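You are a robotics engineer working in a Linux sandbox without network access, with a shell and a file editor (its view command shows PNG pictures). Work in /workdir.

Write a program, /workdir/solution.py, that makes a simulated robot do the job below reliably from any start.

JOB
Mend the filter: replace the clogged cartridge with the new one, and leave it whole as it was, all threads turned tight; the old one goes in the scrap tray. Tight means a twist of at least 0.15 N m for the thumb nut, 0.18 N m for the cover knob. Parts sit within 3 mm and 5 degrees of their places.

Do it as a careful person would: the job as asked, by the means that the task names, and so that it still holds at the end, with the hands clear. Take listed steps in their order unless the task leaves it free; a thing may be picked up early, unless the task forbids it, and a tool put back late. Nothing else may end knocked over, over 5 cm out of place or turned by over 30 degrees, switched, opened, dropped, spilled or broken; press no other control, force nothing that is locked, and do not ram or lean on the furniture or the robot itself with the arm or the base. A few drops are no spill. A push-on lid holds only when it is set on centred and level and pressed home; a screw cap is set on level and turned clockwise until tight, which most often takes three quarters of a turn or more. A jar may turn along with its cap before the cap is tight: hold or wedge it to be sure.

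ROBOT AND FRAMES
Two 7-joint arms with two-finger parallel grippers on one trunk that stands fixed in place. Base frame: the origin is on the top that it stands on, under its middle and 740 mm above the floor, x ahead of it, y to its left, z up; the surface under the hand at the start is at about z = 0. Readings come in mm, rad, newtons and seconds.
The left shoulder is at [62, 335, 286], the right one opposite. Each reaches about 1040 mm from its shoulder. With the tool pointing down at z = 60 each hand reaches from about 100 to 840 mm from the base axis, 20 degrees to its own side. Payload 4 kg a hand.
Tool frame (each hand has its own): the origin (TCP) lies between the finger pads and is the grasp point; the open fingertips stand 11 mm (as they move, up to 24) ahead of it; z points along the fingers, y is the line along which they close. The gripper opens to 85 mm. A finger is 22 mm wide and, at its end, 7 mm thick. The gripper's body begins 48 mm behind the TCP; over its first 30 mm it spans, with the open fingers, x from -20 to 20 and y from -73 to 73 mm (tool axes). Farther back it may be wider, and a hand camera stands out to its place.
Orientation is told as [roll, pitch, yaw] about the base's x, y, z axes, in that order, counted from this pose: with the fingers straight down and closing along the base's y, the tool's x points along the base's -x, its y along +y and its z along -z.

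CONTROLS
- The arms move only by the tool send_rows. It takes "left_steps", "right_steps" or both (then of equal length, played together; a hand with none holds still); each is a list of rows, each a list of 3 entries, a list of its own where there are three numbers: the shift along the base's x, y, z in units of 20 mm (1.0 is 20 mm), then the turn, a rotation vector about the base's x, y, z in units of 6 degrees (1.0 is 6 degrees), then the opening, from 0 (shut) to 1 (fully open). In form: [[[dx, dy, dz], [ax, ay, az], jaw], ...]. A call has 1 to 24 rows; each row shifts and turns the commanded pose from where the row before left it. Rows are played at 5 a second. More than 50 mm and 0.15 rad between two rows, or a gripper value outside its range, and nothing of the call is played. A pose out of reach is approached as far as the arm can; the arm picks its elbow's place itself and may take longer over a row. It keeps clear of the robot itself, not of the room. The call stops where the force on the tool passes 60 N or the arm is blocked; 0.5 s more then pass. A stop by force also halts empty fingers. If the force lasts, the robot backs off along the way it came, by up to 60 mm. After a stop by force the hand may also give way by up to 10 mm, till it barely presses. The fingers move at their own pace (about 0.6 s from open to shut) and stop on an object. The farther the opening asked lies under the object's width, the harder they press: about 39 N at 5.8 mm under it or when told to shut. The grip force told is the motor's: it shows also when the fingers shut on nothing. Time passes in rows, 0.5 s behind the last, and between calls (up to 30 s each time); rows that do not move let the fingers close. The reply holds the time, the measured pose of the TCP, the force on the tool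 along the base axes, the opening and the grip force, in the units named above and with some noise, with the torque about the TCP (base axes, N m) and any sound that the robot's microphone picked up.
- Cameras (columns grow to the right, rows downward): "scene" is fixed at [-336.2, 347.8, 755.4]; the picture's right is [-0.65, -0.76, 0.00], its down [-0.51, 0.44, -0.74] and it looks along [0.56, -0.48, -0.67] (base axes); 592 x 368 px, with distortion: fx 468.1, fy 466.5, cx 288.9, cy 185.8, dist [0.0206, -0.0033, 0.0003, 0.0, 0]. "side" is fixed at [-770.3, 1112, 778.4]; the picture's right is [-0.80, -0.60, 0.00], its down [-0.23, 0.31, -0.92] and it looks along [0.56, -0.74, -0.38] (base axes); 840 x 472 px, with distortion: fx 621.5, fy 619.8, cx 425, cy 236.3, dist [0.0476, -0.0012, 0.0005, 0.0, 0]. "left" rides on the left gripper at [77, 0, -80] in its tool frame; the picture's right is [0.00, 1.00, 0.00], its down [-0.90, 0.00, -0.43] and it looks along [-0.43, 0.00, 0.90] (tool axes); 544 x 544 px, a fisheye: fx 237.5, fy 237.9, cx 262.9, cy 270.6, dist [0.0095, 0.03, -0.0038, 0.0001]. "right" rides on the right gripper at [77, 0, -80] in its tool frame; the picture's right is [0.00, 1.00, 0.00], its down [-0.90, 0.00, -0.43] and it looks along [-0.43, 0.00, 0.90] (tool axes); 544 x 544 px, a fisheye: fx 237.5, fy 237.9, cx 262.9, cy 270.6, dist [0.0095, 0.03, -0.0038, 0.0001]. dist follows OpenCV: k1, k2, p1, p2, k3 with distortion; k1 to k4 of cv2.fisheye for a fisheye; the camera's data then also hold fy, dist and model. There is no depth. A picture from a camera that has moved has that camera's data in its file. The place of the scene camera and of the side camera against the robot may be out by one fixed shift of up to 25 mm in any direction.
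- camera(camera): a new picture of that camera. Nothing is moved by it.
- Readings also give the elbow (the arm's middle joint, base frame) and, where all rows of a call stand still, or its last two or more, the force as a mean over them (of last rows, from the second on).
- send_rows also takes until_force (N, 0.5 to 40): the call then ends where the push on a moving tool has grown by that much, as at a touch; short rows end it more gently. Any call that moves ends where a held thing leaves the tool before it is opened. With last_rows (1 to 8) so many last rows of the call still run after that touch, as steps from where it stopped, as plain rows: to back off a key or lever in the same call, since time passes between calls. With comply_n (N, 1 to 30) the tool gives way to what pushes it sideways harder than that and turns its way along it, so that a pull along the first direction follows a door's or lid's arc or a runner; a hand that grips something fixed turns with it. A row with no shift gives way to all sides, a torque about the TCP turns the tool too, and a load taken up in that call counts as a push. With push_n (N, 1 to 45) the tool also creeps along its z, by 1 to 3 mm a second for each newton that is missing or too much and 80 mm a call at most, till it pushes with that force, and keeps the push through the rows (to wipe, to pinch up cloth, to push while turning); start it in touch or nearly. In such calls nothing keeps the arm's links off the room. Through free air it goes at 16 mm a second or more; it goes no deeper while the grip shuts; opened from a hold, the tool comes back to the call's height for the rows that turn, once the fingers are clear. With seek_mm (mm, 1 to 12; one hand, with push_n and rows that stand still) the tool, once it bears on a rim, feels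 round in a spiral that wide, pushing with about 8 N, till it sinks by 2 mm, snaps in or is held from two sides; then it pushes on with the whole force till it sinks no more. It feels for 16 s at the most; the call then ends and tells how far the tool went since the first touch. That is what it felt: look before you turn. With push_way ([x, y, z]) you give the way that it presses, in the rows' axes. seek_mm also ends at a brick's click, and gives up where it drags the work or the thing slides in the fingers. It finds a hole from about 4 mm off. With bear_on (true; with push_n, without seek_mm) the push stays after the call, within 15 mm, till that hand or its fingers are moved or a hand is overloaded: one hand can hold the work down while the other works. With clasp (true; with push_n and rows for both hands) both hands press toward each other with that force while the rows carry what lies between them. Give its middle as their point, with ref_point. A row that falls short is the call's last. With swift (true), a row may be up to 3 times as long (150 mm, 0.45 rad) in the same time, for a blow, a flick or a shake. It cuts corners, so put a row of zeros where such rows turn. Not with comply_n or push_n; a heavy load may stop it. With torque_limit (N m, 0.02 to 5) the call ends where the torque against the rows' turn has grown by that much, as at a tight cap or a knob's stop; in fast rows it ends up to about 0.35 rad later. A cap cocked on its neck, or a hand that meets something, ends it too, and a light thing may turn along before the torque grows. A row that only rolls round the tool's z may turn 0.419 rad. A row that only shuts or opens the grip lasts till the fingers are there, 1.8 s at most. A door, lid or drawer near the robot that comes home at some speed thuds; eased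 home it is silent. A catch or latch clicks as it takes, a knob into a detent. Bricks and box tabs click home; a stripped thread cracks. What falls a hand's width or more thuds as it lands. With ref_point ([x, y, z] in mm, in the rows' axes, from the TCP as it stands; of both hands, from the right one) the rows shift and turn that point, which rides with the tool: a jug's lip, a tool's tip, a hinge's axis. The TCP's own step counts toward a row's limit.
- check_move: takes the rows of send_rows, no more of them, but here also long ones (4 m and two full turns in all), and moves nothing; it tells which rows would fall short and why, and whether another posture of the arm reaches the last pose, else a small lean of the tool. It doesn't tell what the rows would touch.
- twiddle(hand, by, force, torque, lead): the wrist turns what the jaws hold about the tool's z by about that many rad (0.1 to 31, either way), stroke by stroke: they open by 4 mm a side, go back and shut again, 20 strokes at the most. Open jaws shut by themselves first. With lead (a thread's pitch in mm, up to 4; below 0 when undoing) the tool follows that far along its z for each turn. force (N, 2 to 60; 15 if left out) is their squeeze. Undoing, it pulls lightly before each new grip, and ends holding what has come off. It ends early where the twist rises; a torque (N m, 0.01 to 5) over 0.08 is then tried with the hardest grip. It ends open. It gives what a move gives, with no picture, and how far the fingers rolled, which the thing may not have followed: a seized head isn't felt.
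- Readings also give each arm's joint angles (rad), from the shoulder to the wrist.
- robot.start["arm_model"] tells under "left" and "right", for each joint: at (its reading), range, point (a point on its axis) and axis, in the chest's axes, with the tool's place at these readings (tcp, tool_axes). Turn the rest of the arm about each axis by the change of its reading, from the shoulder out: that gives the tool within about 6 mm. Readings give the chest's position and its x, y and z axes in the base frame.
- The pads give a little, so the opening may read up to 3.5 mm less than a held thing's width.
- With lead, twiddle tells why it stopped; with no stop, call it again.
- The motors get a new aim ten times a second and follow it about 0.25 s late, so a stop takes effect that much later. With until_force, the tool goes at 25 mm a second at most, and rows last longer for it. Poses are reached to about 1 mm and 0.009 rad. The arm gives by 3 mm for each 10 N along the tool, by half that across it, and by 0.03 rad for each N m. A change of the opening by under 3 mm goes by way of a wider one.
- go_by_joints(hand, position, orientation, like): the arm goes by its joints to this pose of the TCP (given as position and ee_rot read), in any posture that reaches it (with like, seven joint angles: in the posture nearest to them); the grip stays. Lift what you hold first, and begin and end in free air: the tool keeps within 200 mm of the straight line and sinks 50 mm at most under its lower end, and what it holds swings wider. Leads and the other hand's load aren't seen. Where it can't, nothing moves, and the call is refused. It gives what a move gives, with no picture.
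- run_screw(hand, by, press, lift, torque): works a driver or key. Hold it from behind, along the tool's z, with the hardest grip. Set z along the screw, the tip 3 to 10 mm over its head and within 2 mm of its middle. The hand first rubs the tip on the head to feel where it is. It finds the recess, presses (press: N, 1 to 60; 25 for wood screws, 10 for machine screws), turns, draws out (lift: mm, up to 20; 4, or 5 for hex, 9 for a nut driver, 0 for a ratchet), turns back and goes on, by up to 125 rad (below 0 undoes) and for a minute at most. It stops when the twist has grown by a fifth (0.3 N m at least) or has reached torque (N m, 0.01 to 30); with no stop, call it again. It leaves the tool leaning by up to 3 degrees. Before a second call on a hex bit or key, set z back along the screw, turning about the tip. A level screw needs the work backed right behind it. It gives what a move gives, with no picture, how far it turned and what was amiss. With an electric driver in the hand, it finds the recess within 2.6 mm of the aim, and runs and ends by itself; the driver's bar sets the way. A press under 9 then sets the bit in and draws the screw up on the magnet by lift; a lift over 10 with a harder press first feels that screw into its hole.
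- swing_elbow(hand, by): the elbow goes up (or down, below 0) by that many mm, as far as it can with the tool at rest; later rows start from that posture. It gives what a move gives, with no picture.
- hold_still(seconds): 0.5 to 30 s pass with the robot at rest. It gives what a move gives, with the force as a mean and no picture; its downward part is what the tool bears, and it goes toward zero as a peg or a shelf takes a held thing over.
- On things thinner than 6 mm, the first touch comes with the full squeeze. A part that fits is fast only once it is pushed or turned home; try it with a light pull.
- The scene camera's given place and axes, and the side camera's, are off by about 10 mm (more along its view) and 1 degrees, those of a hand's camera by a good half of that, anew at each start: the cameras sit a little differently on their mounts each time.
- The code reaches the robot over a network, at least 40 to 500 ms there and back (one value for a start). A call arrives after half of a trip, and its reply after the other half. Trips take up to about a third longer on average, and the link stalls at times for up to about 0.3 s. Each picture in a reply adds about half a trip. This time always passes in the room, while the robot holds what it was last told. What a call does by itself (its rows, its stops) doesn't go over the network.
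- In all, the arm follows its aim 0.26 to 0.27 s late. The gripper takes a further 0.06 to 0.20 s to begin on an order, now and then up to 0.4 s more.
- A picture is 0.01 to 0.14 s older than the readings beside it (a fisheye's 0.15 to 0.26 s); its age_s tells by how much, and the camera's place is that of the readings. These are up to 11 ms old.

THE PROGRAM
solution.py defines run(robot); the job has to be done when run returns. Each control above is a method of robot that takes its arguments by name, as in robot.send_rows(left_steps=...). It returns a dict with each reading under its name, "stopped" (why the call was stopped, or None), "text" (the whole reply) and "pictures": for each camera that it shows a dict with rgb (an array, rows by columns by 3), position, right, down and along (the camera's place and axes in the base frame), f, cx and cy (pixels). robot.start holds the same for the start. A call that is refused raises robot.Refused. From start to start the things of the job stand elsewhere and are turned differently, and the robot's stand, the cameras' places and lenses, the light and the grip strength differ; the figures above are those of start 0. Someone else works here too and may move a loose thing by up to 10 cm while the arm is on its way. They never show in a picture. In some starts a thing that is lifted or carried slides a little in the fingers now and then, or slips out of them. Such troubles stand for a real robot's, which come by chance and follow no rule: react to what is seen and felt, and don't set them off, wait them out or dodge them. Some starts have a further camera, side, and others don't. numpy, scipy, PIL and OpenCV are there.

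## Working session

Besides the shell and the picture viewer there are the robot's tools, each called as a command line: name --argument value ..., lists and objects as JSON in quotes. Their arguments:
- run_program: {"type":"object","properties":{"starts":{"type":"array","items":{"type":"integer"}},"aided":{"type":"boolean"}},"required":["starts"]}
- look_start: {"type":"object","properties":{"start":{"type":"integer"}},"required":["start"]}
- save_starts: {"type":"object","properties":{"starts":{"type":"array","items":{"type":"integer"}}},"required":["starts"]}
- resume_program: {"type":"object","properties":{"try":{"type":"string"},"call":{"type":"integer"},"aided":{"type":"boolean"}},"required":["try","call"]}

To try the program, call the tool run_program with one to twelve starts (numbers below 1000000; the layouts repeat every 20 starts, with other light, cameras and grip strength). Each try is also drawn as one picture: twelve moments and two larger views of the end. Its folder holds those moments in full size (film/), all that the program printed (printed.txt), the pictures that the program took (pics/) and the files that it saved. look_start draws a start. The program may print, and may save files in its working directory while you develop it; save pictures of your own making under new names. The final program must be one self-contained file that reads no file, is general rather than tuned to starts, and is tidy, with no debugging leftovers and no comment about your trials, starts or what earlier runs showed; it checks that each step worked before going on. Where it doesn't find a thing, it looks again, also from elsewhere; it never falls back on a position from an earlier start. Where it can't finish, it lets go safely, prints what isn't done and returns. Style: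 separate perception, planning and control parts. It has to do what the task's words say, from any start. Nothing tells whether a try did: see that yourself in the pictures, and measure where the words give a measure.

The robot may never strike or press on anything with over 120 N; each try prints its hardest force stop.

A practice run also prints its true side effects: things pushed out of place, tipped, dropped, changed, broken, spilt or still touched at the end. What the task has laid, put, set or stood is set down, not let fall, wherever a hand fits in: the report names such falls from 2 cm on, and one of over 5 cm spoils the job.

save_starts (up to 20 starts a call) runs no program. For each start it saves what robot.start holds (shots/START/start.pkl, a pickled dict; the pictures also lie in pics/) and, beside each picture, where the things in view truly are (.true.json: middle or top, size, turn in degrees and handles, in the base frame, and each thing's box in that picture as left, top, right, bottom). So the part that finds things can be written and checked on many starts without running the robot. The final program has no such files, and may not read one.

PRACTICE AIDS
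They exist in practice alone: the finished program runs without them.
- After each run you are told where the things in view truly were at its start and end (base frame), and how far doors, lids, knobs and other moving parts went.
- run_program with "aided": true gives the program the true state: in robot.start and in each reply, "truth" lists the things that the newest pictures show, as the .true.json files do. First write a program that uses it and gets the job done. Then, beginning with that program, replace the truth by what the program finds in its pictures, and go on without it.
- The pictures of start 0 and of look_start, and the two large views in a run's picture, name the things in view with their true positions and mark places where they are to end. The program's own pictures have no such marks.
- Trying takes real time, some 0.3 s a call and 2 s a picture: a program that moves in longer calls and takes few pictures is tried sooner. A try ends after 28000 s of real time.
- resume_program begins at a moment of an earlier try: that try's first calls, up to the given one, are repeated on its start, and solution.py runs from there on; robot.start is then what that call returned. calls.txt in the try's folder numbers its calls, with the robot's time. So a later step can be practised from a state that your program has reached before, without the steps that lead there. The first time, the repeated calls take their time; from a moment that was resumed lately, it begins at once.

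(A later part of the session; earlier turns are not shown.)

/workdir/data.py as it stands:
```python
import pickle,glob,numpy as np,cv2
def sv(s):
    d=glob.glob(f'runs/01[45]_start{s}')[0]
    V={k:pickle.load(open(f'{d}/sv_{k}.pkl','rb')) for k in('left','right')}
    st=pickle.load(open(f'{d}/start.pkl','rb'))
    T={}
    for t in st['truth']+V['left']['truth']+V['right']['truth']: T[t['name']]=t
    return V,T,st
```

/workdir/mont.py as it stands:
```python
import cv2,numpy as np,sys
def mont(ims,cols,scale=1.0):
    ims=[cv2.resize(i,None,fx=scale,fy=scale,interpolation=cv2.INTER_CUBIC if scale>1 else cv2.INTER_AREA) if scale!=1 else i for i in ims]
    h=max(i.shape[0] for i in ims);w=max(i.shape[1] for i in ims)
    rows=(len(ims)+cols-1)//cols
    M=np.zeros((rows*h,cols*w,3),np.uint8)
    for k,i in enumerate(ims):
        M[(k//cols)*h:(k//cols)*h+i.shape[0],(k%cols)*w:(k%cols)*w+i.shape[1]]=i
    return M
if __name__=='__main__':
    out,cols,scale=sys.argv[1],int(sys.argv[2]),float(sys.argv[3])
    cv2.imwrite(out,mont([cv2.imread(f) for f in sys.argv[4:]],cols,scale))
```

```bash
cd /workdir; cp -r src src_v3; python3 lv.py 022_start59 365 490 a | cut -c1-210
```

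```text
365 PIC right W297,240,58 C152,92,31 N297,240,80/y-173 K188,168,11/y-14 O418,329,20 T418,328,4/y-142
fit NUT foot 74.0 at 297.9,242.1 d 1.0,1.3 e 0.72 c 0.92  err 0.9,2.1 tf 74
# fetch cover right
# pick right cover 0.0
367 t809 R move<go 1 p 296.4,240.7,154.8 y-1.956 F 0.4,-0.1,-0.3 Tz -0.01 w 75.4
368 t811 R move<go 8 p 151.6,92.4,180.2 y-1.779 F -0.7,-0.4,0.5 Tz 0.01 w 75.4
369 PIC right W297,240,58 C152,92,31 N297,240,80/y-173 K188,168,11/y-14 O418,329,20 T418,328,4/y-142
fit cover foot 0.0 at 151.8,92.7 d 0.1,0.5 ph 60 e 0.68 c 1.00  err -0.2,0.7 tf 0
371 t815 R move<go 5 p 150.7,92.6,125.7 y-1.779 F 0.3,0.5,0.1 Tz 0.02 w 75.4
372 PIC right W297,240,58 C152,92,31 N297,240,80/y-173 K188,168,11/y-14 O418,329,20 T418,328,4/y-142
fit cover foot 0.0 at 151.7,92.4 d -0.1,-0.3 ph 60 e 0.67 c 1.00  err -0.3,0.4 tf 0
373 t817 R move<close_on 1 p 151.0,92.3,100.7 y-1.780 F 1.0,-0.2,-0.2 Tz -0.05 w 75.4
374 t820 R feel<close_on 13 uf=4.0 p 150.5,92.1,55.3 y-1.779 F -0.6,0.3,1.0 Tz -0.02 w 75.4
375 t822 R set_jaws<grip 1 p 150.9,92.0,55.1 y-1.778 F -0.1,0.0,0.3 Tz -0.04 w 52.4
376 t823 R move<pick 1 p 151.5,91.9,75.1 y-1.780 F -0.4,0.0,0.0 Tz 0.02 w 52.4
# pick -> True
# fetch -> True
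# set_on cover
378 t827 R move<go 12 p 298.0,240.5,181.1 y-1.962 F 0.4,0.2,0.0 Tz 0.0 w 52.4
# slide_on cover 36
379 t832 R feel<bears_over 24 uf=4 p 297.0,240.8,134.7 y-1.962 F -0.5,-0.2,-0.4 Tz 0.0 w 52.4
380 t838 R feel<bears_over 24 uf=4 p 296.7,240.2,91.0 y-1.962 F 0.1,0.7,0.7 Tz 0.01 w 52.4 STOP24 force on
381 t840 R set_jaws<release 1 p 296.7,240.1,90.9 y-1.962 F -0.2,-0.0,0.2 Tz 0.0 w 67.2
# feel_foot cover
382 t841 R move<feel_foot 2 p 296.1,241.0,145.2 y-1.960 F -0.1,0.4,-1.2 Tz 0.0 w 67.2
383 t843 R set_jaws<feel_foot 1 p 296.3,241.0,144.8 y-1.962 F -0.1,0.1,-0.2 Tz -0.01 w 19.7
384 t847 R feel<feel_foot 16 uf=4.0 p 296.2,240.3,121.2 y-1.962 F -0.2,-0.3,0.3 Tz -0.02 w 19.7 STOP16 force on
385 t848 R move<feel_foot 1 p 295.7,241.2,145.3 y-1.960 F 0.0,-0.7,0.0 Tz 0.01 w 19.7
# feel_foot -> 36.19999999999999
# fetch KNOB right
# pick right KNOB 0.0
387 t850 R move<go 1 p 296.2,240.7,154.8 y-1.962 F 1.0,0.0,-0.4 Tz 0.0 w 53.6
388 t852 R move<go 6 p 188.1,167.3,141.7 y-1.817 F -0.5,-0.6,0.0 Tz 0.01 w 53.6
389 PIC right W297,240,58 C297,240,67 N297,240,80/y-173 K188,168,11/y-14 O418,329,20 T418,328,4/y-142
fit KNOB foot 0.0 at 187.7,168.3 d -0.2,-0.1 ph 16 e 0.81 c 1.00  err -0.3,0.3 tf 0
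391 t856 R move<go 5 p 187.0,168.0,97.8 y-1.808 F 0.3,0.4,0.1 Tz 0.01 w 53.6
392 PIC right W297,240,58 C297,240,67 N297,240,80/y-173 K188,168,11/y-14 O418,329,20 T418,328,4/y-142
fit KNOB foot 0.0 at 187.9,168.3 d 0.2,-0.0 ph 16 e 0.79 c 1.00  err -0.1,0.3 tf 0
393 t858 R move<close_on 1 p 186.9,168.2,72.4 y-1.808 F 0.1,0.3,-1.0 Tz -0.01 w 53.6
394 t861 R feel<close_on 13 uf=4.0 p 187.2,168.3,26.9 y-1.808 F -0.3,0.6,-0.9 Tz 0.01 w 53.6
395 t863 R set_jaws<grip 1 p 187.4,168.3,27.2 y-1.808 F -0.1,0.1,0.2 Tz -0.02 w 29.0
396 t864 R move<pick 1 p 187.8,168.1,47.5 y-1.810 F -0.1,-0.5,-1.1 Tz 0.0 w 29.0
# pick -> True
# fetch -> True
# screw_on KNOB
# plan_strokes KNOB None {'screwing_on': True}
398 t871 R move<go 24 p 296.8,241.1,152.6 y0.136 F 0.1,0.4,-0.0 Tz 0.01 w 29.8
# plan_strokes -> (np.float64(-0.917007331943426), np.float64(3.2717828728429645))
# slide_on KNOB 103.30000000000004
399 t873 R feel<bears_over 18 uf=4 p 296.8,241.2,147.8 y0.136 F -0.1,0.2,0.0 Tz -0.01 w 29.8 STOP5 force on
400 t875 R feel<bears_over 16 uf=6 p 297.2,241.3,147.7 y0.136 F 0.1,0.0,0.5 Tz 0.01 w 29.8 STOP4 force on
401 t882 R seek<slide_on 3 push_n=8 seek_mm=4 p 301.0,241.1,142.4 y0.134 F 2.2,-0.0,7.1 Tz 0.06 w 29.8 STOP3 it sank
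402 t884 R feel<bears_over 13 uf=6 p 300.9,241.3,142.4 y0.134 F 1.1,-0.1,0.3 Tz 0.01 w 29.8 STOP4 force on
403 t886 R feel<slide_on 4 uf=10 p 300.7,241.5,152.8 y0.134 F 0.3,-0.5,-0.4 Tz 0.0 w 29.8
404 t887 R move<slide_on 3 p 296.6,240.7,153.1 y0.134 F -0.2,-0.2,-0.1 Tz -0.01 w 29.8
405 t889 R feel<bears_over 18 uf=4 p 296.7,240.5,148.4 y0.134 F 0.3,0.0,1.1 Tz 0.0 w 29.8 STOP5 force on
406 t891 R feel<bears_over 16 uf=6 p 296.8,240.6,148.3 y0.134 F 0.4,-0.2,0.4 Tz -0.01 w 29.8 STOP4 force on
407 t900 R seek<slide_on 3 push_n=8 seek_mm=4 p 300.5,241.2,142.2 y0.121 F 3.0,0.1,7.2 Tz 0.03 w 29.8 STOP3 it sank
408 t902 R feel<bears_over 13 uf=6 p 300.5,241.3,142.2 y0.121 F 0.6,-0.1,1.0 Tz 0.01 w 29.8 STOP4 force on
409 t904 R feel<slide_on 4 uf=10 p 300.6,241.3,152.8 y0.120 F 0.5,-0.4,-0.6 Tz 0.0 w 29.8
410 t905 R move<slide_on 3 p 297.4,240.9,152.7 y0.129 F -0.2,0.4,-0.4 Tz -0.03 w 29.8
# !!! TROUBLE the KNOB does not go over the stud
# recover
411 t908 R feel<back_off 9 uf=10 p 295.8,240.7,181.0 y0.129 F 0.6,0.3,0.4 Tz -0.01 w 29.8
# put_down right
413 t915 R move<go 24 p 187.0,167.5,47.7 y-1.817 F -0.5,0.2,0.1 Tz 0.0 w 29.8
414 t916 R move<go 1 p 187.1,167.3,47.8 y-1.826 F -0.5,-0.2,-0.2 Tz 0.01 w 29.8
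415 t918 R feel<lower 17 uf=4.0 p 187.2,167.5,40.8 y-1.826 F -0.3,-0.9,0.9 Tz -0.01 w 29.8 STOP6 force on
416 t919 R move<lower 1 p 187.5,167.1,47.7 y-1.826 F 0.2,0.7,-0.8 Tz -0.02 w 29.8
418 t921 R move<go 4 p 167.5,131.3,47.6 y-1.798 F 0.0,-0.3,-0.2 Tz 0.02 w 29.8
419 t924 R feel<lower 17 uf=4.0 p 167.3,131.5,40.7 y-1.798 F -0.2,-0.7,0.8 Tz 0.03 w 29.8 STOP6 force on
420 t925 R move<lower 1 p 167.7,131.9,48.1 y-1.798 F 0.0,-0.4,-0.3 Tz 0.06 w 29.8
422 t930 R move<go 20 p 227.3,151.4,47.3 y0.693 F -0.1,0.2,-0.2 Tz -0.01 w 29.8
423 t932 R feel<lower 17 uf=4.0 p 227.1,151.6,40.6 y0.693 F 0.3,0.5,1.2 Tz 0.0 w 29.8 STOP6 force on
424 t934 R move<lower 1 p 227.8,151.3,48.0 y0.693 F -0.5,-0.2,1.0 Tz 0.01 w 29.8
426 t939 R move<go 20 p 135.5,155.7,47.7 y-1.723 F 0.1,-0.3,-0.5 Tz 0.01 w 29.8
427 t941 R feel<lower 17 uf=4.0 p 135.7,155.9,40.6 y-1.723 F -0.7,0.5,0.9 Tz 0.0 w 29.8 STOP6 force on
428 t942 R move<lower 1 p 135.7,155.5,48.1 y-1.723 F -0.2,0.6,-0.4 Tz 0.0 w 29.8
430 t945 R move<go 5 p 159.7,91.3,47.8 y-1.803 F 0.2,-0.6,-0.2 Tz -0.01 w 29.8
431 t947 R feel<lower 17 uf=4.0 p 158.9,91.4,40.7 y-1.803 F 0.6,-0.4,0.0 Tz -0.01 w 29.8 STOP7 force on
432 t948 R move<lower 1 p 159.8,91.1,47.9 y-1.803 F 0.6,0.3,0.6 Tz -0.01 w 29.8
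434 t951 R move<go 4 p 126.6,115.6,47.7 y-1.723 F -0.3,0.3,0.2 Tz -0.01 w 29.8
435 t953 R feel<lower 17 uf=4.0 p 127.4,116.1,40.6 y-1.723 F 1.0,0.7,0.5 Tz -0.02 w 29.8 STOP6 force on
436 t954 R move<lower 1 p 127.7,115.6,47.9 y-1.723 F 0.1,0.2,-0.5 Tz 0.01 w 29.8
438 t956 R move<go 4 p 95.8,140.2,47.9 y-1.648 F -0.4,0.2,-0.3 Tz 0.01 w 29.8
439 t958 R feel<lower 17 uf=4.0 p 95.0,139.7,40.6 y-1.648 F -0.2,-0.4,-0.7 Tz 0.0 w 29.8 STOP6 force on
440 t959 R move<lower 1 p 96.0,140.3,48.7 y-1.648 F -0.5,-0.2,-0.2 Tz -0.01 w 29.8
442 t964 R move<go 16 p 191.5,207.2,47.5 y0.284 F -0.1,0.2,0.2 Tz 0.0 w 29.8
443 t966 R feel<lower 17 uf=4.0 p 192.0,207.3,40.7 y0.284 F 0.4,-0.1,0.6 Tz 0.01 w 29.8 STOP6 force on
444 t967 R move<lower 1 p 190.6,207.1,48.2 y0.284 F 0.5,0.9,-0.4 Tz -0.02 w 29.8
446 t973 R move<go 21 p 151.2,195.6,48.0 y-1.744 F 0.1,0.3,0.1 Tz 0.0 w 29.8
447 t976 R feel<lower 17 uf=4.0 p 151.0,195.6,40.6 y-1.744 F 0.3,-0.8,0.4 Tz 0.02 w 29.8 STOP6 force on
448 t977 R move<lower 1 p 150.8,195.3,48.3 y-1.744 F 0.6,0.4,0.3 Tz 0.01 w 29.8
450 t980 R move<go 7 p 151.9,51.4,48.0 y-1.804 F 0.0,-0.2,-0.0 Tz -0.04 w 29.8
451 t982 R feel<lower 17 uf=4.0 p 151.8,51.1,40.6 y-1.804 F 0.5,-0.3,-0.2 Tz 0.02 w 29.8 STOP6 force on
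452 t983 R move<lower 1 p 151.8,50.9,48.2 y-1.804 F -1.1,-0.7,-0.3 Tz -0.01 w 29.8
454 t985 R move<go 4 p 119.1,75.2,48.7 y-1.721 F -0.6,-0.1,0.1 Tz 0.01 w 29.8
455 t987 R feel<lower 17 uf=4.0 p 119.5,75.7,40.5 y-1.721 F -0.5,0.2,0.1 Tz -0.02 w 29.8 STOP6 force on
456 t988 R move<lower 1 p 119.3,75.3,48.5 y-1.721 F 0.3,1.0,-0.1 Tz 0.01 w 29.8
458 t994 R move<go 17 p 187.7,247.4,47.5 y0.314 F 0.2,-0.0,-0.0 Tz -0.03 w 29.8
459 t996 R feel<lower 17 uf=4.0 p 187.0,247.9,40.6 y0.314 F 0.2,-0.5,1.3 Tz -0.02 w 29.8 STOP6 force on
460 t997 R move<lower 1 p 187.1,247.3,48.3 y0.314 F 0.5,0.0,-1.2 Tz 0.0 w 29.8
462 t1003 R move<go 24 p 103.5,178.6,48.1 y-2.152 F 0.2,-0.2,-0.6 Tz 0.01 w 29.8
463 t1004 R move<go 1 p 103.4,178.6,48.1 y-2.152 F -0.2,-0.3,-0.4 Tz -0.02 w 29.8
464 t1007 R feel<lower 17 uf=4.0 p 103.6,179.2,40.6 y-2.152 F 0.5,0.0,1.9 Tz -0.01 w 29.8 STOP7 force on
465 t1008 R move<lower 1 p 103.4,178.1,47.7 y-2.152 F -1.0,-0.4,-0.6 Tz 0.0 w 29.8
467 t1011 R move<go 8 p 55.6,146.9,47.5 y-1.560 F 0.1,0.6,-0.1 Tz 0.02 w 29.8
468 t1013 R feel<lower 17 uf=4.0 p 55.1,146.8,40.6 y-1.560 F -0.7,0.8,0.1 Tz -0.04 w 29.8 STOP5 force on
469 t1014 R move<lower 1 p 55.6,146.7,48.4 y-1.560 F 0.0,0.6,-0.3 Tz 0.02 w 29.8
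471 t1017 R move<go 9 p 87.2,99.6,47.7 y-0.639 F 0.0,-0.2,-0.1 Tz -0.02 w 29.8
472 t1020 R feel<lower 17 uf=4.0 p 87.2,99.2,40.6 y-0.639 F 1.0,-0.2,1.4 Tz 0.02 w 29.2 STOP6 force on
473 t1021 R move<lower 1 p 87.3,98.8,48.6 y-0.639 F 0.3,0.3,-0.7 Tz -0.01 w 29.2
475 t1024 R move<go 11 p 191.3,62.7,47.9 y-1.897 F -0.1,-0.1,-0.2 Tz -0.03 w 29.2
476 t1026 R feel<lower 17 uf=4.0 p 191.9,63.1,40.7 y-1.897 F 0.1,-0.3,0.7 Tz 0.01 w 29.2 STOP6 force on
477 t1028 R move<lower 1 p 191.6,63.0,48.8 y-1.897 F -0.1,-1.0,0.5 Tz 0.01 w 29.2
# !!! TROUBLE there is no free spot for the KNOB
# recover
478 t1033 R feel<back_off 24 uf=10 p 191.2,62.7,139.1 y-1.897 F 0.8,-0.3,0.9 Tz 0.01 w 29.2
479 t1036 R feel<back_off 11 uf=10 p 191.1,63.3,181.0 y-1.897 F 0.7,-0.3,-0.6 Tz 0.05 w 29.2
# put_down right
481 t1040 R move<go 10 p 186.8,167.7,47.9 y-1.817 F -0.3,0.5,-0.3 Tz -0.03 w 29.2
482 t1042 R feel<lower 17 uf=4.0 p 187.5,168.4,40.8 y-1.817 F 0.2,-0.9,1.7 Tz -0.03 w 29.2 STOP6 force on
483 t1044 R move<lower 1 p 188.4,167.7,48.6 y-1.817 F -0.2,0.1,0.0 Tz 0.0 w 29.2
485 t1046 R move<go 4 p 168.5,132.4,48.3 y-1.799 F -0.4,-0.4,-0.2 Tz -0.01 w 29.2
486 t1048 R feel<lower 17 uf=4.0 p 167.3,131.7,40.9 y-1.798 F 0.0,-0.3,-0.8 Tz 0.03 w 29.2 STOP6 force on
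487 t1049 R move<lower 1 p 167.6,131.3,48.1 y-1.799 F 0.4,0.5,0.1 Tz 0.0 w 29.2
489 t1055 R move<go 20 p 227.9,151.6,48.4 y0.693 F -0.1,-0.5,-0.1 Tz -0.01 w 29.2
490 t1057 R feel<lower 17 uf=4.0 p 228.2,152.3,40.9 y0.693 F -1.4,0.4,0.8 Tz 0.02 w 29.2 STOP6 force on
```

```bash
cd /workdir && python3 lv.py 022_start59 630 747 a | cut -c1-190 | grep -v "set_jaws\|roll<regrip\|regrip<" | head -70; python3 st2.py 022 2>&1 | tail -30
```

```text
631 t1317 R move<go 5 p 160.4,92.2,48.0 y-1.800 F -0.2,-0.6,-0.2 Tz 0.03 w 29.2
632 t1319 R feel<lower 17 uf=4.0 p 160.6,92.3,41.2 y-1.800 F -1.6,-0.6,0.8 Tz -0.01 w 29.2 STOP6 force on
633 t1320 R move<lower 1 p 160.6,92.1,47.6 y-1.800 F -0.4,0.1,-0.1 Tz 0.01 w 29.2
635 t1322 R move<go 4 p 129.1,116.4,47.3 y-1.717 F -0.5,-0.1,-0.5 Tz 0.02 w 29.2
636 t1324 R feel<lower 17 uf=4.0 p 129.1,116.0,41.1 y-1.717 F 0.2,0.1,0.7 Tz 0.0 w 29.2 STOP6 force on
637 t1326 R move<lower 1 p 128.8,115.6,48.5 y-1.717 F -0.7,-0.7,-0.3 Tz 0.0 w 29.2
639 t1328 R move<go 4 p 97.0,140.1,48.3 y-1.646 F 0.1,0.5,-0.3 Tz 0.01 w 29.2
640 t1330 R feel<lower 17 uf=4.0 p 96.6,140.8,40.9 y-1.646 F 0.2,0.3,0.0 Tz -0.01 w 29.2 STOP6 force on
641 t1331 R move<lower 1 p 96.7,139.8,48.1 y-1.646 F -0.2,-0.1,0.1 Tz 0.01 w 28.8
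643 t1333 R move<go 16 p 96.7,139.8,47.7 y-1.644 F 1.1,-1.0,0.5 Tz 0.01 w 0.0 STOP1 held thing
# !!! TROUBLE the KNOB was lost
# recover
645 t1340 R feel<back_off 24 uf=10 p 96.6,140.3,139.0 y-1.644 F -0.1,0.1,0.8 Tz 0.03 w 45.6
646 t1343 R feel<back_off 11 uf=10 p 96.3,139.9,180.7 y-1.644 F 0.9,0.6,-0.4 Tz 0.01 w 45.6
# find KNOB [ 96.7 139.8]
# search KNOB [ 96.7 139.8]
648 t1345 R move<go 4 p 96.3,140.0,142.2 y-1.644 F 0.2,0.1,-0.6 Tz -0.01 w 45.6
649 PIC right W297,240,58 C297,240,67 N297,240,80/y-173 K99,166,11/y3 O418,329,20 T418,328,4/y-142
fit KNOB foot 0.0 at 110.4,151.0 d 13.7,11.2 ph 35 e 0.29 c 0.32 UNSURE err 11.4,-15.0 tf 0
fit KNOB foot 0.0 at 99.1,167.1 d -0.9,-4.9 ph 33 e 0.85 c 1.00  err 0.1,1.1 tf 0
fit KNOB foot 0.0 at 99.1,167.1 d -0.0,0.0 ph 33 e 0.85 c 1.00  err 0.1,1.1 tf 0
# search -> True
# find -> True
# fetch KNOB right
# pick right KNOB 0.0
651 t1349 R move<go 3 p 99.2,167.2,142.3 y-1.653 F 0.2,0.5,0.2 Tz -0.01 w 53.6
652 PIC right W297,240,58 C297,240,67 N297,240,80/y-173 K99,166,11/y3 O418,329,20 T418,328,4/y-142
fit KNOB foot 0.0 at 99.3,166.6 d 0.2,-0.5 ph 34 e 0.83 c 1.00  err 0.3,0.6 tf 0
654 t1353 R move<go 9 p 99.4,166.6,98.3 y-2.552 F 0.0,0.2,-0.3 Tz 0.03 w 53.6
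655 PIC right W297,240,58 C297,240,67 N297,240,80/y-173 K99,166,11/y3 O418,329,20 T418,328,4/y-142
fit KNOB foot 0.0 at 99.2,166.4 d -0.1,-0.2 ph 34 e 0.80 c 1.00  err 0.2,0.4 tf 0
656 t1355 R move<close_on 1 p 99.1,165.9,73.0 y-2.552 F 0.0,0.3,-0.9 Tz 0.03 w 53.6
657 t1359 R feel<close_on 13 uf=4.0 p 99.3,166.5,27.6 y-2.552 F 0.1,0.1,-1.2 Tz -0.01 w 53.6
659 t1361 R move<pick 1 p 98.6,165.6,47.1 y-2.552 F 0.5,0.7,0.5 Tz -0.01 w 29.8
# pick -> True
# fetch -> True
# screw_on KNOB
# plan_strokes KNOB None {'screwing_on': True}
661 t1368 R move<go 23 p 296.2,240.2,152.8 y0.124 F 0.0,-0.2,-0.3 Tz 0.02 w 29.8
# plan_strokes -> (np.float64(-0.917007331943426), np.float64(3.2717828728429645))
# slide_on KNOB 103.30000000000004
662 t1371 R feel<bears_over 18 uf=4 p 297.5,240.5,134.7 y0.131 F 0.7,0.7,-4.1 Tz 0.03 w 29.2 STOP11 force on
663 t1372 R feel<bears_over 9 uf=6 p 297.1,240.7,134.7 y0.129 F 0.4,-0.4,0.4 Tz 0.01 w 29.2 STOP5 force on
664 t1379 R seek<slide_on 3 push_n=8 seek_mm=4 p 297.7,239.6,134.8 y0.136 F 1.3,-1.4,7.4 Tz -0.03 w 29.2 STOP3 it sank
665 t1381 R feel<bears_over 9 uf=6 p 297.6,240.0,134.7 y0.136 F 0.1,-0.7,1.1 Tz 0.0 w 29.2 STOP5 force on
666 t1389 R roll<screw_on 12 push_n=4 p 296.8,240.8,133.8 y2.225 F 0.8,1.1,5.9 Tz 0.03 w 29.2
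667 t1391 R feel<is_held_back 6 uf=6 p 296.8,240.8,133.8 y2.225 F 1.5,4.2,-0.2 Tz 0.0 w 29.2 STOP6 force on
# screw_down KNOB -0.917007331943426 3.2717828728429645
672 t1405 R roll<screw_down 12 tl=0.2 p 296.6,240.6,130.6 y2.220 F 0.3,3.8,1.0 Tz 0.04 w 29.4
676 t1414 R true_up<regrip 2 p 296.8,240.7,129.2 y0.129 F -0.8,0.2,0.5 Tz 0.02 w 45.5
678 t1420 R roll<screw_down 12 tl=0.2 p 297.1,240.4,129.9 y2.225 F -1.2,-0.1,1.8 Tz 0.02 w 29.3
683 t1433 R roll<screw_down 12 tl=0.2 p 296.9,240.4,128.5 y2.227 F 0.0,-0.7,1.2 Tz -0.02 w 29.2
688 t1447 R roll<screw_down 12 tl=0.2 p 296.7,240.7,127.1 y2.224 F -1.1,-0.1,1.7 Tz 0.01 w 29.4
693 t1460 R roll<screw_down 12 tl=0.2 p 296.7,240.6,126.1 y2.223 F -1.1,-1.5,2.3 Tz 0.01 w 29.5
698 t1475 R roll<screw_down 12 tl=0.2 p 296.5,240.9,125.7 y2.224 F -3.0,-2.0,2.7 Tz 0.04 w 29.1
702 t1483 R true_up<regrip 2 p 297.1,240.5,126.3 y0.133 F 0.3,0.0,0.2 Tz 0.02 w 45.0
704 t1489 R roll<screw_down 12 tl=0.2 p 297.0,240.4,125.4 y2.220 F -1.0,-0.6,1.1 Tz 0.0 w 29.1
709 t1501 R roll<screw_down 6 tl=0.2 p 297.1,239.9,124.6 y-1.548 F 1.4,-1.2,0.6 Tz -0.02 w 28.8
710 t1506 R roll<screw_down 24 tl=0.12 p 296.6,240.3,124.4 y3.129 F -0.2,-0.1,1.5 Tz -0.05 w 28.8
711 t1510 R roll<screw_down 13 tl=0.12 p 296.6,240.8,124.4 y2.224 F -1.9,1.2,1.3 Tz 0.03 w 28.8
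716 t1522 R roll<screw_down 24 tl=0.12 p 296.4,240.5,123.7 y-0.148 F -1.8,1.3,0.1 Tz 0.03 w 29.2 STOP6 torque grew
# tighten KNOB
721 t1529 R roll<tighten 2 p 296.8,240.4,125.2 y-0.182 F 1.3,-1.0,-0.1 Tz -0.05 w 29.2
722 t1531 R roll<tighten 2 p 296.8,240.4,125.2 y-0.223 F -0.5,0.6,-0.6 Tz 0.17 w 29.2
723 t1532 R roll<tighten 2 p 296.8,240.4,125.2 y-0.262 F 0.8,-1.1,0.4 Tz 0.07 w 29.2
724 t1533 R roll<tighten 2 p 296.8,240.4,125.2 y-0.302 F -1.3,0.9,-0.5 Tz 0.2 w 29.2
725 t1535 R roll<tighten 2 p 296.8,240.4,125.2 y-0.342 F -1.4,-1.0,0.5 Tz 0.2 w 29.2
726 t1536 R roll<tighten 2 p 296.8,240.4,125.2 y-0.379 F 0.3,-0.1,-0.9 Tz 0.21 w 29.2
727 t1537 R roll<tighten 2 p 296.8,240.4,125.2 y-0.424 F 1.0,0.2,0.3 Tz 0.1 w 29.2
728 t1539 R roll<tighten 2 p 296.8,240.5,125.2 y-0.463 F -0.6,0.3,1.0 Tz 0.28 w 29.5
022_start52 148..160:C MOVED 130 (hand 146 off); 158..160:N MOVED 131 (hand 83 off)
022_start55 142..144:K MOVED 12 (hand 87 off); 147..158:C MOVED 131 (hand 144 off); 156..158:N MOVED 131 (hand 81 off)
022_start58 148..160:C MOVED 130 (hand 144 off); 158..160:N MOVED 130 (hand 83 off); 355..360:N MOVED 11 (hand 71 off); 393..397:K MOVED 67 (hand 132 off)
022_start59 146..156:C MOVED 207 (hand 216 off); 154..156:N MOVED 208 (hand 82 off); 277..283:N MOVED 53 (hand 127 off); 644..649:K MOVED 27 (hand 111 off)
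022_start60 141..143:K MOVED 9 (hand 86 off); 146..156:C MOVED 130 (hand 143 off); 154..156:N MOVED 132 (hand 82 off); 269..274:W MOVED 53 (hand 135 off); 346..374:N MOVED 17 (hand 71 off); 480..486:K MOVED 16 (hand 46 off)
022_start61 150..160:C MOVED 197 (hand 206 off); 158..160:N MOVED 198 (hand 82 off)
022_start62 147..158:C MOVED 129 (hand 142 off); 156..158:N MOVED 130 (hand 80 off); 275:O slid [-8.  2.  0.]
022_start63 147..159:C MOVED 131 (hand 140 off); 157..159:N MOVED 130 (hand 79 off); 289..294:N MOVED 86 (hand 127 off)
```

```bash
cd /workdir && python3 lv.py 022_start60 128 146 a | cut -c1-190; echo; python3 lv.py 022_start55 130 146 a | cut -c1-190; cat st2.py
```

```text
128 t211 L set_jaws<grip 1 p 190.0,-70.3,129.9 y0.002 F -0.1,1.4,0.4 Tz -0.01 w 29.4
129 t215 L roll<unscrew 12 tl=1.0 p 189.7,-70.0,130.8 y-2.087 F -0.6,5.2,-5.1 Tz -0.04 w 29.3
130 t217 L feel<is_held_back 6 uf=6 p 189.7,-70.0,130.8 y-2.079 F -0.3,3.2,0.1 Tz 0.0 w 29.3 STOP4 force on
131 t218 L set_jaws<release 1 p 189.8,-71.2,131.3 y-2.087 F 0.4,0.6,-0.6 Tz -0.03 w 45.2
132 t222 L roll<regrip 12 p 190.1,-70.9,131.2 y-0.001 F -1.1,0.2,0.3 Tz 0.04 w 45.2
133 t223 L regrip<unscrew 2 p 189.6,-71.1,131.2 y0.004 F 0.1,-0.1,0.2 Tz 0.02 w 45.2
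134 t224 L set_jaws<grip 1 p 189.8,-70.1,131.2 y0.004 F -0.1,2.5,0.7 Tz 0.02 w 29.7
135 t228 L roll<unscrew 12 tl=1.0 p 190.1,-70.3,132.3 y-2.087 F 1.0,3.2,0.7 Tz -0.02 w 29.7
136 t230 L feel<is_held_back 6 uf=6 p 190.1,-71.1,139.5 y-2.092 F -0.1,-0.6,-0.7 Tz -0.02 w 29.7
137 t232 L feel<take_off 5 uf=10 p 189.7,-70.8,154.4 y-2.094 F 0.1,0.1,-0.6 Tz 0.0 w 29.7
# put_down left
139 t236 L move<go 14 p 320.7,-72.3,49.6 y2.653 F 0.5,0.3,-0.6 Tz 0.03 w 29.7
140 t239 L feel<lower 17 uf=4.0 p 320.4,-72.3,28.5 y2.653 F -0.5,-1.1,-0.1 Tz 0.01 w 29.7 STOP14 force on
141 t240 L set_jaws<release 1 p 320.4,-72.3,28.5 y2.653 F -0.3,0.1,0.1 Tz -0.01 w 45.5
142 t241 L move<lower 4 p 319.6,-71.4,98.8 y2.653 F -0.3,0.2,0.5 Tz 0.05 w 45.5
143 PIC left W152,-201,16 C190,-70,67 N190,-70,80/y-90 K320,-72,11/y63 O190,-70,58 T134,161,4/y-69
fit KNOB foot 0.0 at 319.5,-73.3 d -0.5,-1.3 ph 33 e 0.81 c 1.00  err -0.5,-1.3 tf 0
# take_off cover
145 t245 L move<go 10 p 189.5,-70.6,180.9 y1.886 F -0.1,0.9,0.3 Tz 0.0 w 75.4
146 PIC left W152,-201,16 C190,-70,67 N190,-70,80/y-90 K320,-72,11/y63 O190,-70,58 T134,161,4/y-69
fit cover foot 36.0 at 190.2,-72.0 d 0.8,-1.0 ph 60 e 0.75 c 0.50 UNSURE err 0.2,-2.0 tf 36

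130 t249 R feel<is_held_back 6 uf=6 p 296.8,240.2,131.1 y0.267 F 0.5,-0.6,0.1 Tz 0.05 w 29.1 STOP5 force on
131 t251 R set_jaws<release 1 p 296.2,239.2,131.1 y0.256 F 0.5,0.6,-0.3 Tz 0.04 w 45.1
132 t256 R roll<regrip 12 p 295.9,239.7,130.8 y2.352 F 0.5,0.2,-0.7 Tz -0.02 w 45.1
133 t257 R regrip<unscrew 2 p 296.1,239.7,131.2 y2.352 F 0.7,0.2,-0.1 Tz 0.02 w 45.1
134 t258 R set_jaws<grip 1 p 296.6,240.5,131.3 y2.352 F 0.9,1.8,-0.2 Tz -0.03 w 28.9
135 t262 R roll<unscrew 12 tl=1.0 p 297.1,239.9,133.0 y0.262 F 1.7,2.3,-0.5 Tz 0.02 w 29.6
136 t264 R feel<is_held_back 6 uf=6 p 295.9,239.9,138.7 y0.258 F 0.3,0.1,0.7 Tz -0.01 w 29.6
137 t266 R feel<take_off 5 uf=10 p 296.2,239.7,154.1 y0.258 F 0.1,-0.2,-0.3 Tz 0.01 w 29.6
# put_down right
139 t273 R move<go 24 p 305.3,86.4,48.5 y-2.107 F 0.3,0.5,0.3 Tz 0.03 w 29.6
140 t274 R move<go 3 p 319.8,112.4,48.7 y-2.105 F 0.2,0.6,-0.2 Tz -0.03 w 29.6
141 t278 R feel<lower 17 uf=4.0 p 320.0,111.4,28.6 y-2.105 F 0.1,-0.1,0.1 Tz -0.02 w 29.6 STOP14 force on
142 t279 R set_jaws<release 1 p 320.0,111.5,28.6 y-2.105 F -0.2,-0.3,0.1 Tz 0.0 w 45.2
143 t280 R move<lower 4 p 320.1,110.3,98.4 y-2.105 F 0.0,-0.2,0.5 Tz -0.02 w 45.2
144 PIC right W31,103,16 C297,240,67 N297,240,80/y-135 K320,112,11/y-32 O297,240,58 T379,433,4/y-169
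fit KNOB foot 0.0 at 320.0,111.0 d 0.0,-1.0 ph 59 e 0.78 c 1.00  err 0.0,-1.0 tf 0
# take_off cover
146 t284 R move<go 6 p 296.0,239.7,181.5 y-1.964 F 0.1,0.3,0.7 Tz -0.03 w 75.1
"""moves of loose things and slides in the hand, from dev logs"""
import re,glob,numpy as np,sys
H={'K':22,'C':61,'N':12,'O':32,'W':32,'T':0}
for f in sorted(glob.glob('runs/%s*/log.txt'%sys.argv[1])):
    pos={};last={};out=[];grip={};lastn={}
    for l in open(f):
        m=re.match(r'  (\d+) t(\d+) ([LR]) (\S+) (\d*).*? p ([-\d.,]+) r ([-\d.,]+).* w ([\d.]+)',l)
        if m:
            s=m.group(3);p=np.array(eval(m.group(6)));pos[s]=p
            if m.group(4)=='set_jaws<grip':
                k=min(last,key=lambda k:np.linalg.norm(last[k][:2]-p[:2])+abs(last[k][2]+H[k]/2+6-p[2])+(k=='T')*99);grip[s]=(k,p-last[k]);last[k]=last[k]*np.nan
            if m.group(4)=='set_jaws<release' and s in grip: last[grip[s][0]]=p-grip[s][1];lastn[grip[s][0]]=int(m.group(1));del grip[s]
            continue
        m=re.match(r'  (\d+) PIC (\w+) (.*)',l)
        if m:
            n=int(m.group(1))
            for t in m.group(3).split():
                k=t[0];c=np.array(eval(t[1:].split('/')[0]),float);tilt=re.search(r'/t(\d+)',t)
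                g=[s for s in grip if grip[s][0]==k]
                if tilt and int(tilt.group(1))>3:out.append('%d:%s TILT%s'%(n,k,tilt.group(1)))
                if g:
                    d=pos[g[0]]-c-grip[g[0]][1]
                    if np.linalg.norm(d)>3.5:out.append('%d:%s slid %s'%(n,k,np.round(d)))
                else:
                    if k in last and np.linalg.norm((last[k]-c)[:2])>8:out.append('%d..%d:%s MOVED %.0f (hand %.0f off)'%(lastn[k],n,k,np.linalg.norm((last[k]-c)[:2]),np.linalg.norm(pos[m.group(2)[0].upper()]-last[k])))
                    last[k]=c;lastn[k]=n
            last={k:v for k,v in last.items() if not np.isnan(v[0])}
    print(f[5:16],'; '.join(out)[:600])
```

```bash
cd /workdir && cat vv.py; ls runs/021_start58 | head -60 | tr '\n' ' '; python3 - <<'E'
import pickle,glob
f=sorted(glob.glob('runs/021_start58/p*.pkl'))[-1]
P=pickle.load(open(f,'rb'))
for t in P['truth']:
    if 'knob' in t['name'] or 'new' in t['name'] or 'cover' in t['name']: print(t)
E
```

```text
"""helpers to load dev pictures"""
import pickle,glob,numpy as np,cv2
from lib import *
from mont import mont
FRONT=GRID[(GRID[...,0]>60)&(GRID[...,0]<400)&(abs(GRID[...,1])<350)][::7]
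TN={KNOB:'cover knob',COVER:'filter cover',NUT:'thumb nut',OLD:'clogged cartridge',NEW:'new cartridge'}
def pics(run): return sorted(int(f[-7:-4]) for f in glob.glob(f'/workdir/runs/{run}/p[0-9][0-9][0-9].pkl'))
def pic(run,n): return pickle.load(open(f'/workdir/runs/{run}/p{n:03d}.pkl','rb'))
def view(run,n,mount=None):
    P=pic(run,n);l=Lens();l.mount=np.array(P['mount'] if mount is None else mount);return View(P,l,FRONT)
def true(P,part): return next((t for t in P['truth'] or [] if t['name']==TN[part]),None)
def crop(v,p3,half=60,scale=3,im=None):
    u=v.pixels(np.array(p3,float));im=v.picture['rgb'][...,::-1] if im is None else im
    M=np.array([[scale,0,scale*(half-u[0])],[0,scale,scale*(half-u[1])]],float)
    return cv2.warpAffine(np.ascontiguousarray(im),M,(2*half*scale,2*half*scale),flags=cv2.INTER_CUBIC)
if __name__=='__main__':
    import sys
    ims=[]
    for n in sys.argv[2:]:
        im=pic(sys.argv[1],int(n))['rgb'][...,::-1].copy();cv2.putText(im,n,(4,20),0,0.7,(0,255,255),2);ims.append(im)
    cv2.imwrite('/workdir/v/a.png',mont(ims,min(3,len(ims))))
calls.txt film film.png log.txt p006.pkl p008.pkl p015.pkl p018.pkl p021.pkl p024.pkl p027.pkl p030.pkl p033.pkl p041.pkl p044.pkl p047.pkl p050.pkl p053.pkl p056.pkl p059.pkl p062.pkl p133.pkl p138.pkl p143.pkl p147.pkl p150.pkl p153.pkl p159.pkl p162.pkl p165.pkl p172.pkl p177.pkl p187.pkl p193.pkl p196.pkl p266.pkl p271.pkl p281.pkl p289.pkl p292.pkl p297.pkl p306.pkl p309.pkl p325.pkl p329.pkl p332.pkl p407.pkl p410.pkl p414.pkl pics printed.txt solution.py {'name': 'new cartridge', 'centre': [190.0, -69.0, 58.0], 'size': [34.0, 34.0, 32.0], 'yaw': 12.0, 'tilt': 0, 'foot_top_z': [42.0, 74.0]}
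{'name': 'filter cover', 'centre': [267.0, -176.0, 31.0], 'size': [52.0, 52.0, 61.0], 'yaw': -73.0, 'tilt': 0, 'foot_top_z': [0.0, 61.0]}
{'name': 'cover knob', 'centre': [386.0, -28.0, 14.0], 'size': [29.0, 34.0, 22.0], 'yaw': 28.0, 'tilt': 55, 'foot_top_z': [-5.0, 32.0]}
```

```bash
cd /workdir && cat mock.py | head -120
```

```text
"""offline smoke test: kinematic mock robot, truth-based perception stubs (real survey pictures)"""
import sys,importlib,numpy as np,traceback,time
from scipy.spatial.transform import Rotation as Rot
from data import sv
from base import Kin,rot_of,rpy_of
import lib as S
class Refused(Exception):pass
class Mock:
    Refused=Refused
    def __init__(s,n):
        s.V,s.T,st=sv(n);s.start=st;s.K={k:Kin(st,k) for k in('left','right')}
        s.p={k:np.array(st[k+'_position'],float) for k in s.K};s.R={k:rot_of(st[k+'_ee_rot']) for k in s.K}
        s.q={k:np.array(st[k+'_joint angles']) for k in s.K};s.w={k:85. for k in s.K};s.held={k:None for k in s.K}
        s.stud=np.array(s.T['cover knob']['centre'][:2])
        s.parts={p:np.r_[s.stud,p.seat] for p in(S.KNOB,S.COVER,S.NUT,S.OLD)};s.parts[S.NEW]=np.r_[s.T['new cartridge']['centre'][:2],0]
        s.tray=S.Tray(np.array(s.T['vac scrap']['top'][:2]),np.radians(s.T['vac scrap']['yaw']))
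        s.turn={S.KNOB:0.,S.NUT:0.};s.t=0;s.calls=0;s.pics=0;s.tz=0;s.maxz=0;s.high=0;s.notes=[]
    def reply(s,stop=None):
        r={'stopped':stop,'text':'','clock':s.t};s.t+=1;s.calls+=1
        for k in s.K:r.update({k+'_position':s.p[k].copy(),k+'_ee_rot':rpy_of(s.R[k]),k+'_width':s.w[k],k+'_torque':[0,0,s.tz],k+'_joint angles':s.q[k],k+'_wrist_force':[0,0,0],k+'_mean force':[0,0,0]})
        return r
    def ik(s,k,p,R,q):
        q,e=s.K[k].ik(p,R,q,25);return q,e<5e-3
    def check_move(s,**a):
        (k,rows),=a.items();k=k[:-6];p,R,q=s.p[k],s.R[k],s.q[k];s.calls+=1
        assert len(rows)<=24
        for d,w,j in rows:
            p=p+np.array(d)*20;R=Rot.from_rotvec(np.array(w)*np.radians(6)).as_matrix()@R
            q,ok=s.ik(k,p,R,q)
            if not ok:return{'text':'fall short'}
        return{'text':'ok'}
    def send_rows(s,until_force=None,torque_limit=None,push_n=None,seek_mm=None,**a):
        (k,rows),=a.items();k=k[:-6];assert 1<=len(rows)<=24
        for d,w,j in rows:
            d=np.array(d)*20;w=np.array(w)*np.radians(6);s.t+=.2
            assert np.linalg.norm(d)<=50 and(np.linalg.norm(w)<=.15 or(np.linalg.norm(w)<=.419 and np.linalg.norm(d)<.3)),(d,w)
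            h=s.held[k]
            if j*85>s.w[k] and h:s.notes.append('%s:%s@%d,%d'%(k[0],h.name[:7],*s.parts[h][:2]));s.held[k]=h=None
            if not h:
                s.w[k]=j*85
                c=[p for p,x in s.parts.items() if S.apart(x,s.p[k])<9 and abs(x[2]+p.grip-s.p[k][2])<5 and j*85<p.width]
                if c:h=s.held[k]=c[0];s.w[k]=h.width
            s.tz=0
            if not h and until_force and j*85<21 and d[2]<0:
                top=max(x[2]+p.height for p,x in s.parts.items() if S.apart(x,s.stud)<3)+24
                if s.p[k][2]+d[2]<top:s.p[k]=np.r_[s.p[k][:2],top];return s.reply('force as was asked')
            if h:
                x=s.parts[h];on=S.apart(x,s.stud)<3
                if h.pitch and on and x[2]<h.seat+6*h.pitch+1 and(s.turn[h]<37.7 or w[2]<-.01):
                    s.turn[h]=min(s.turn[h],37.7)+w[2];x[2]=h.seat+h.pitch*s.turn[h]/6.283;s.tz=max(0,-s.turn[h]*1.8)
                    if torque_limit and s.tz>torque_limit and w[2]<0:s.turn[h]-=w[2];s.tz=0;return s.reply('torque')
                    if until_force and d[2]>1:return s.reply('force as was asked')
                else:
                    floor=h.seat+6*h.pitch if on else 4 if s.tray.depth(x[:2])>0 else 0
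                    if x[2]+d[2]<floor-.5 and d[2]<0:assert until_force;s.p[k]=s.p[k]-[0,0,x[2]-floor];x[2]=floor;return s.reply('force as was asked')
                    x+=d;s.maxz=max(s.maxz,x[2]);s.high+=.2*(x[2]>60 and not on)
            s.p[k]=s.p[k]+d;s.R[k]=Rot.from_rotvec(w).as_matrix()@s.R[k];s.q[k],ok=s.ik(k,s.p[k],s.R[k],s.q[k])
        return s.reply()
    def hold_still(s,seconds):return s.reply()
    def go_by_joints(s,hand,position,orientation,like):
        s.p[hand]=np.array(position);s.R[hand]=rot_of(orientation);s.q[hand],e=s.K[hand].ik(s.p[hand],s.R[hand],like);assert e<1e-3
        return s.reply()
    def camera(s,camera):
        s.pics+=1;return{'pictures':{camera:s.V[camera]}}
def one(n):
    M=Mock(n);cache={}
    def look(self,hand):
        M.pics+=1
        if hand.side not in cache:cache[hand.side]=S.View(M.V[hand.side],hand.lens,self.bench.sample_points(M.V[hand.side]['position']))
        return cache[hand.side]
    S.Crew.look=look
    S.fit_part=lambda v,p,g,f,reach=10:S.Fix(M.parts[p][:2].copy(),0.3,.8,1)
    S.spot_part=lambda v,p,g,r,f:S.fit_part(v,p,g,0);S.lies_in_tray=lambda *a:True
    S.share_of=lambda *a:1;S.find_tray=lambda v:M.tray;S.Lens.calibrate=lambda *a:M.stud.copy()
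    t=time.time()
    def noted(self,*a):Exception.__init__(self,*a);M.errs.append(a[0])
    S.Failure.__init__=noted;M.errs=[]
    try:S.run(M);res='ok %s'%M.errs
    except S.Failure as e:res='FAIL '+str(e)
    except Exception:res=traceback.format_exc()
    return'%d %s t=%.0f calls=%d pics=%d maxz=%.0f high=%.0f cpu=%.0f %s'%(n,res,M.t,M.calls,M.pics,M.maxz,M.high,time.time()-t,' '.join(x for x in M.notes if '%d,%d'%tuple(M.stud) not in x and S.apart(M.stud,np.array(x.split('@')[1].split(','),float))>4))
if __name__=='__main__':
    from multiprocessing import Pool
    L=[int(x) for x in sys.argv[1:]] or range(20,40)
    with Pool(2,maxtasksperchild=1) as P:
        for r in P.imap(one,L):print(r,flush=True)
```

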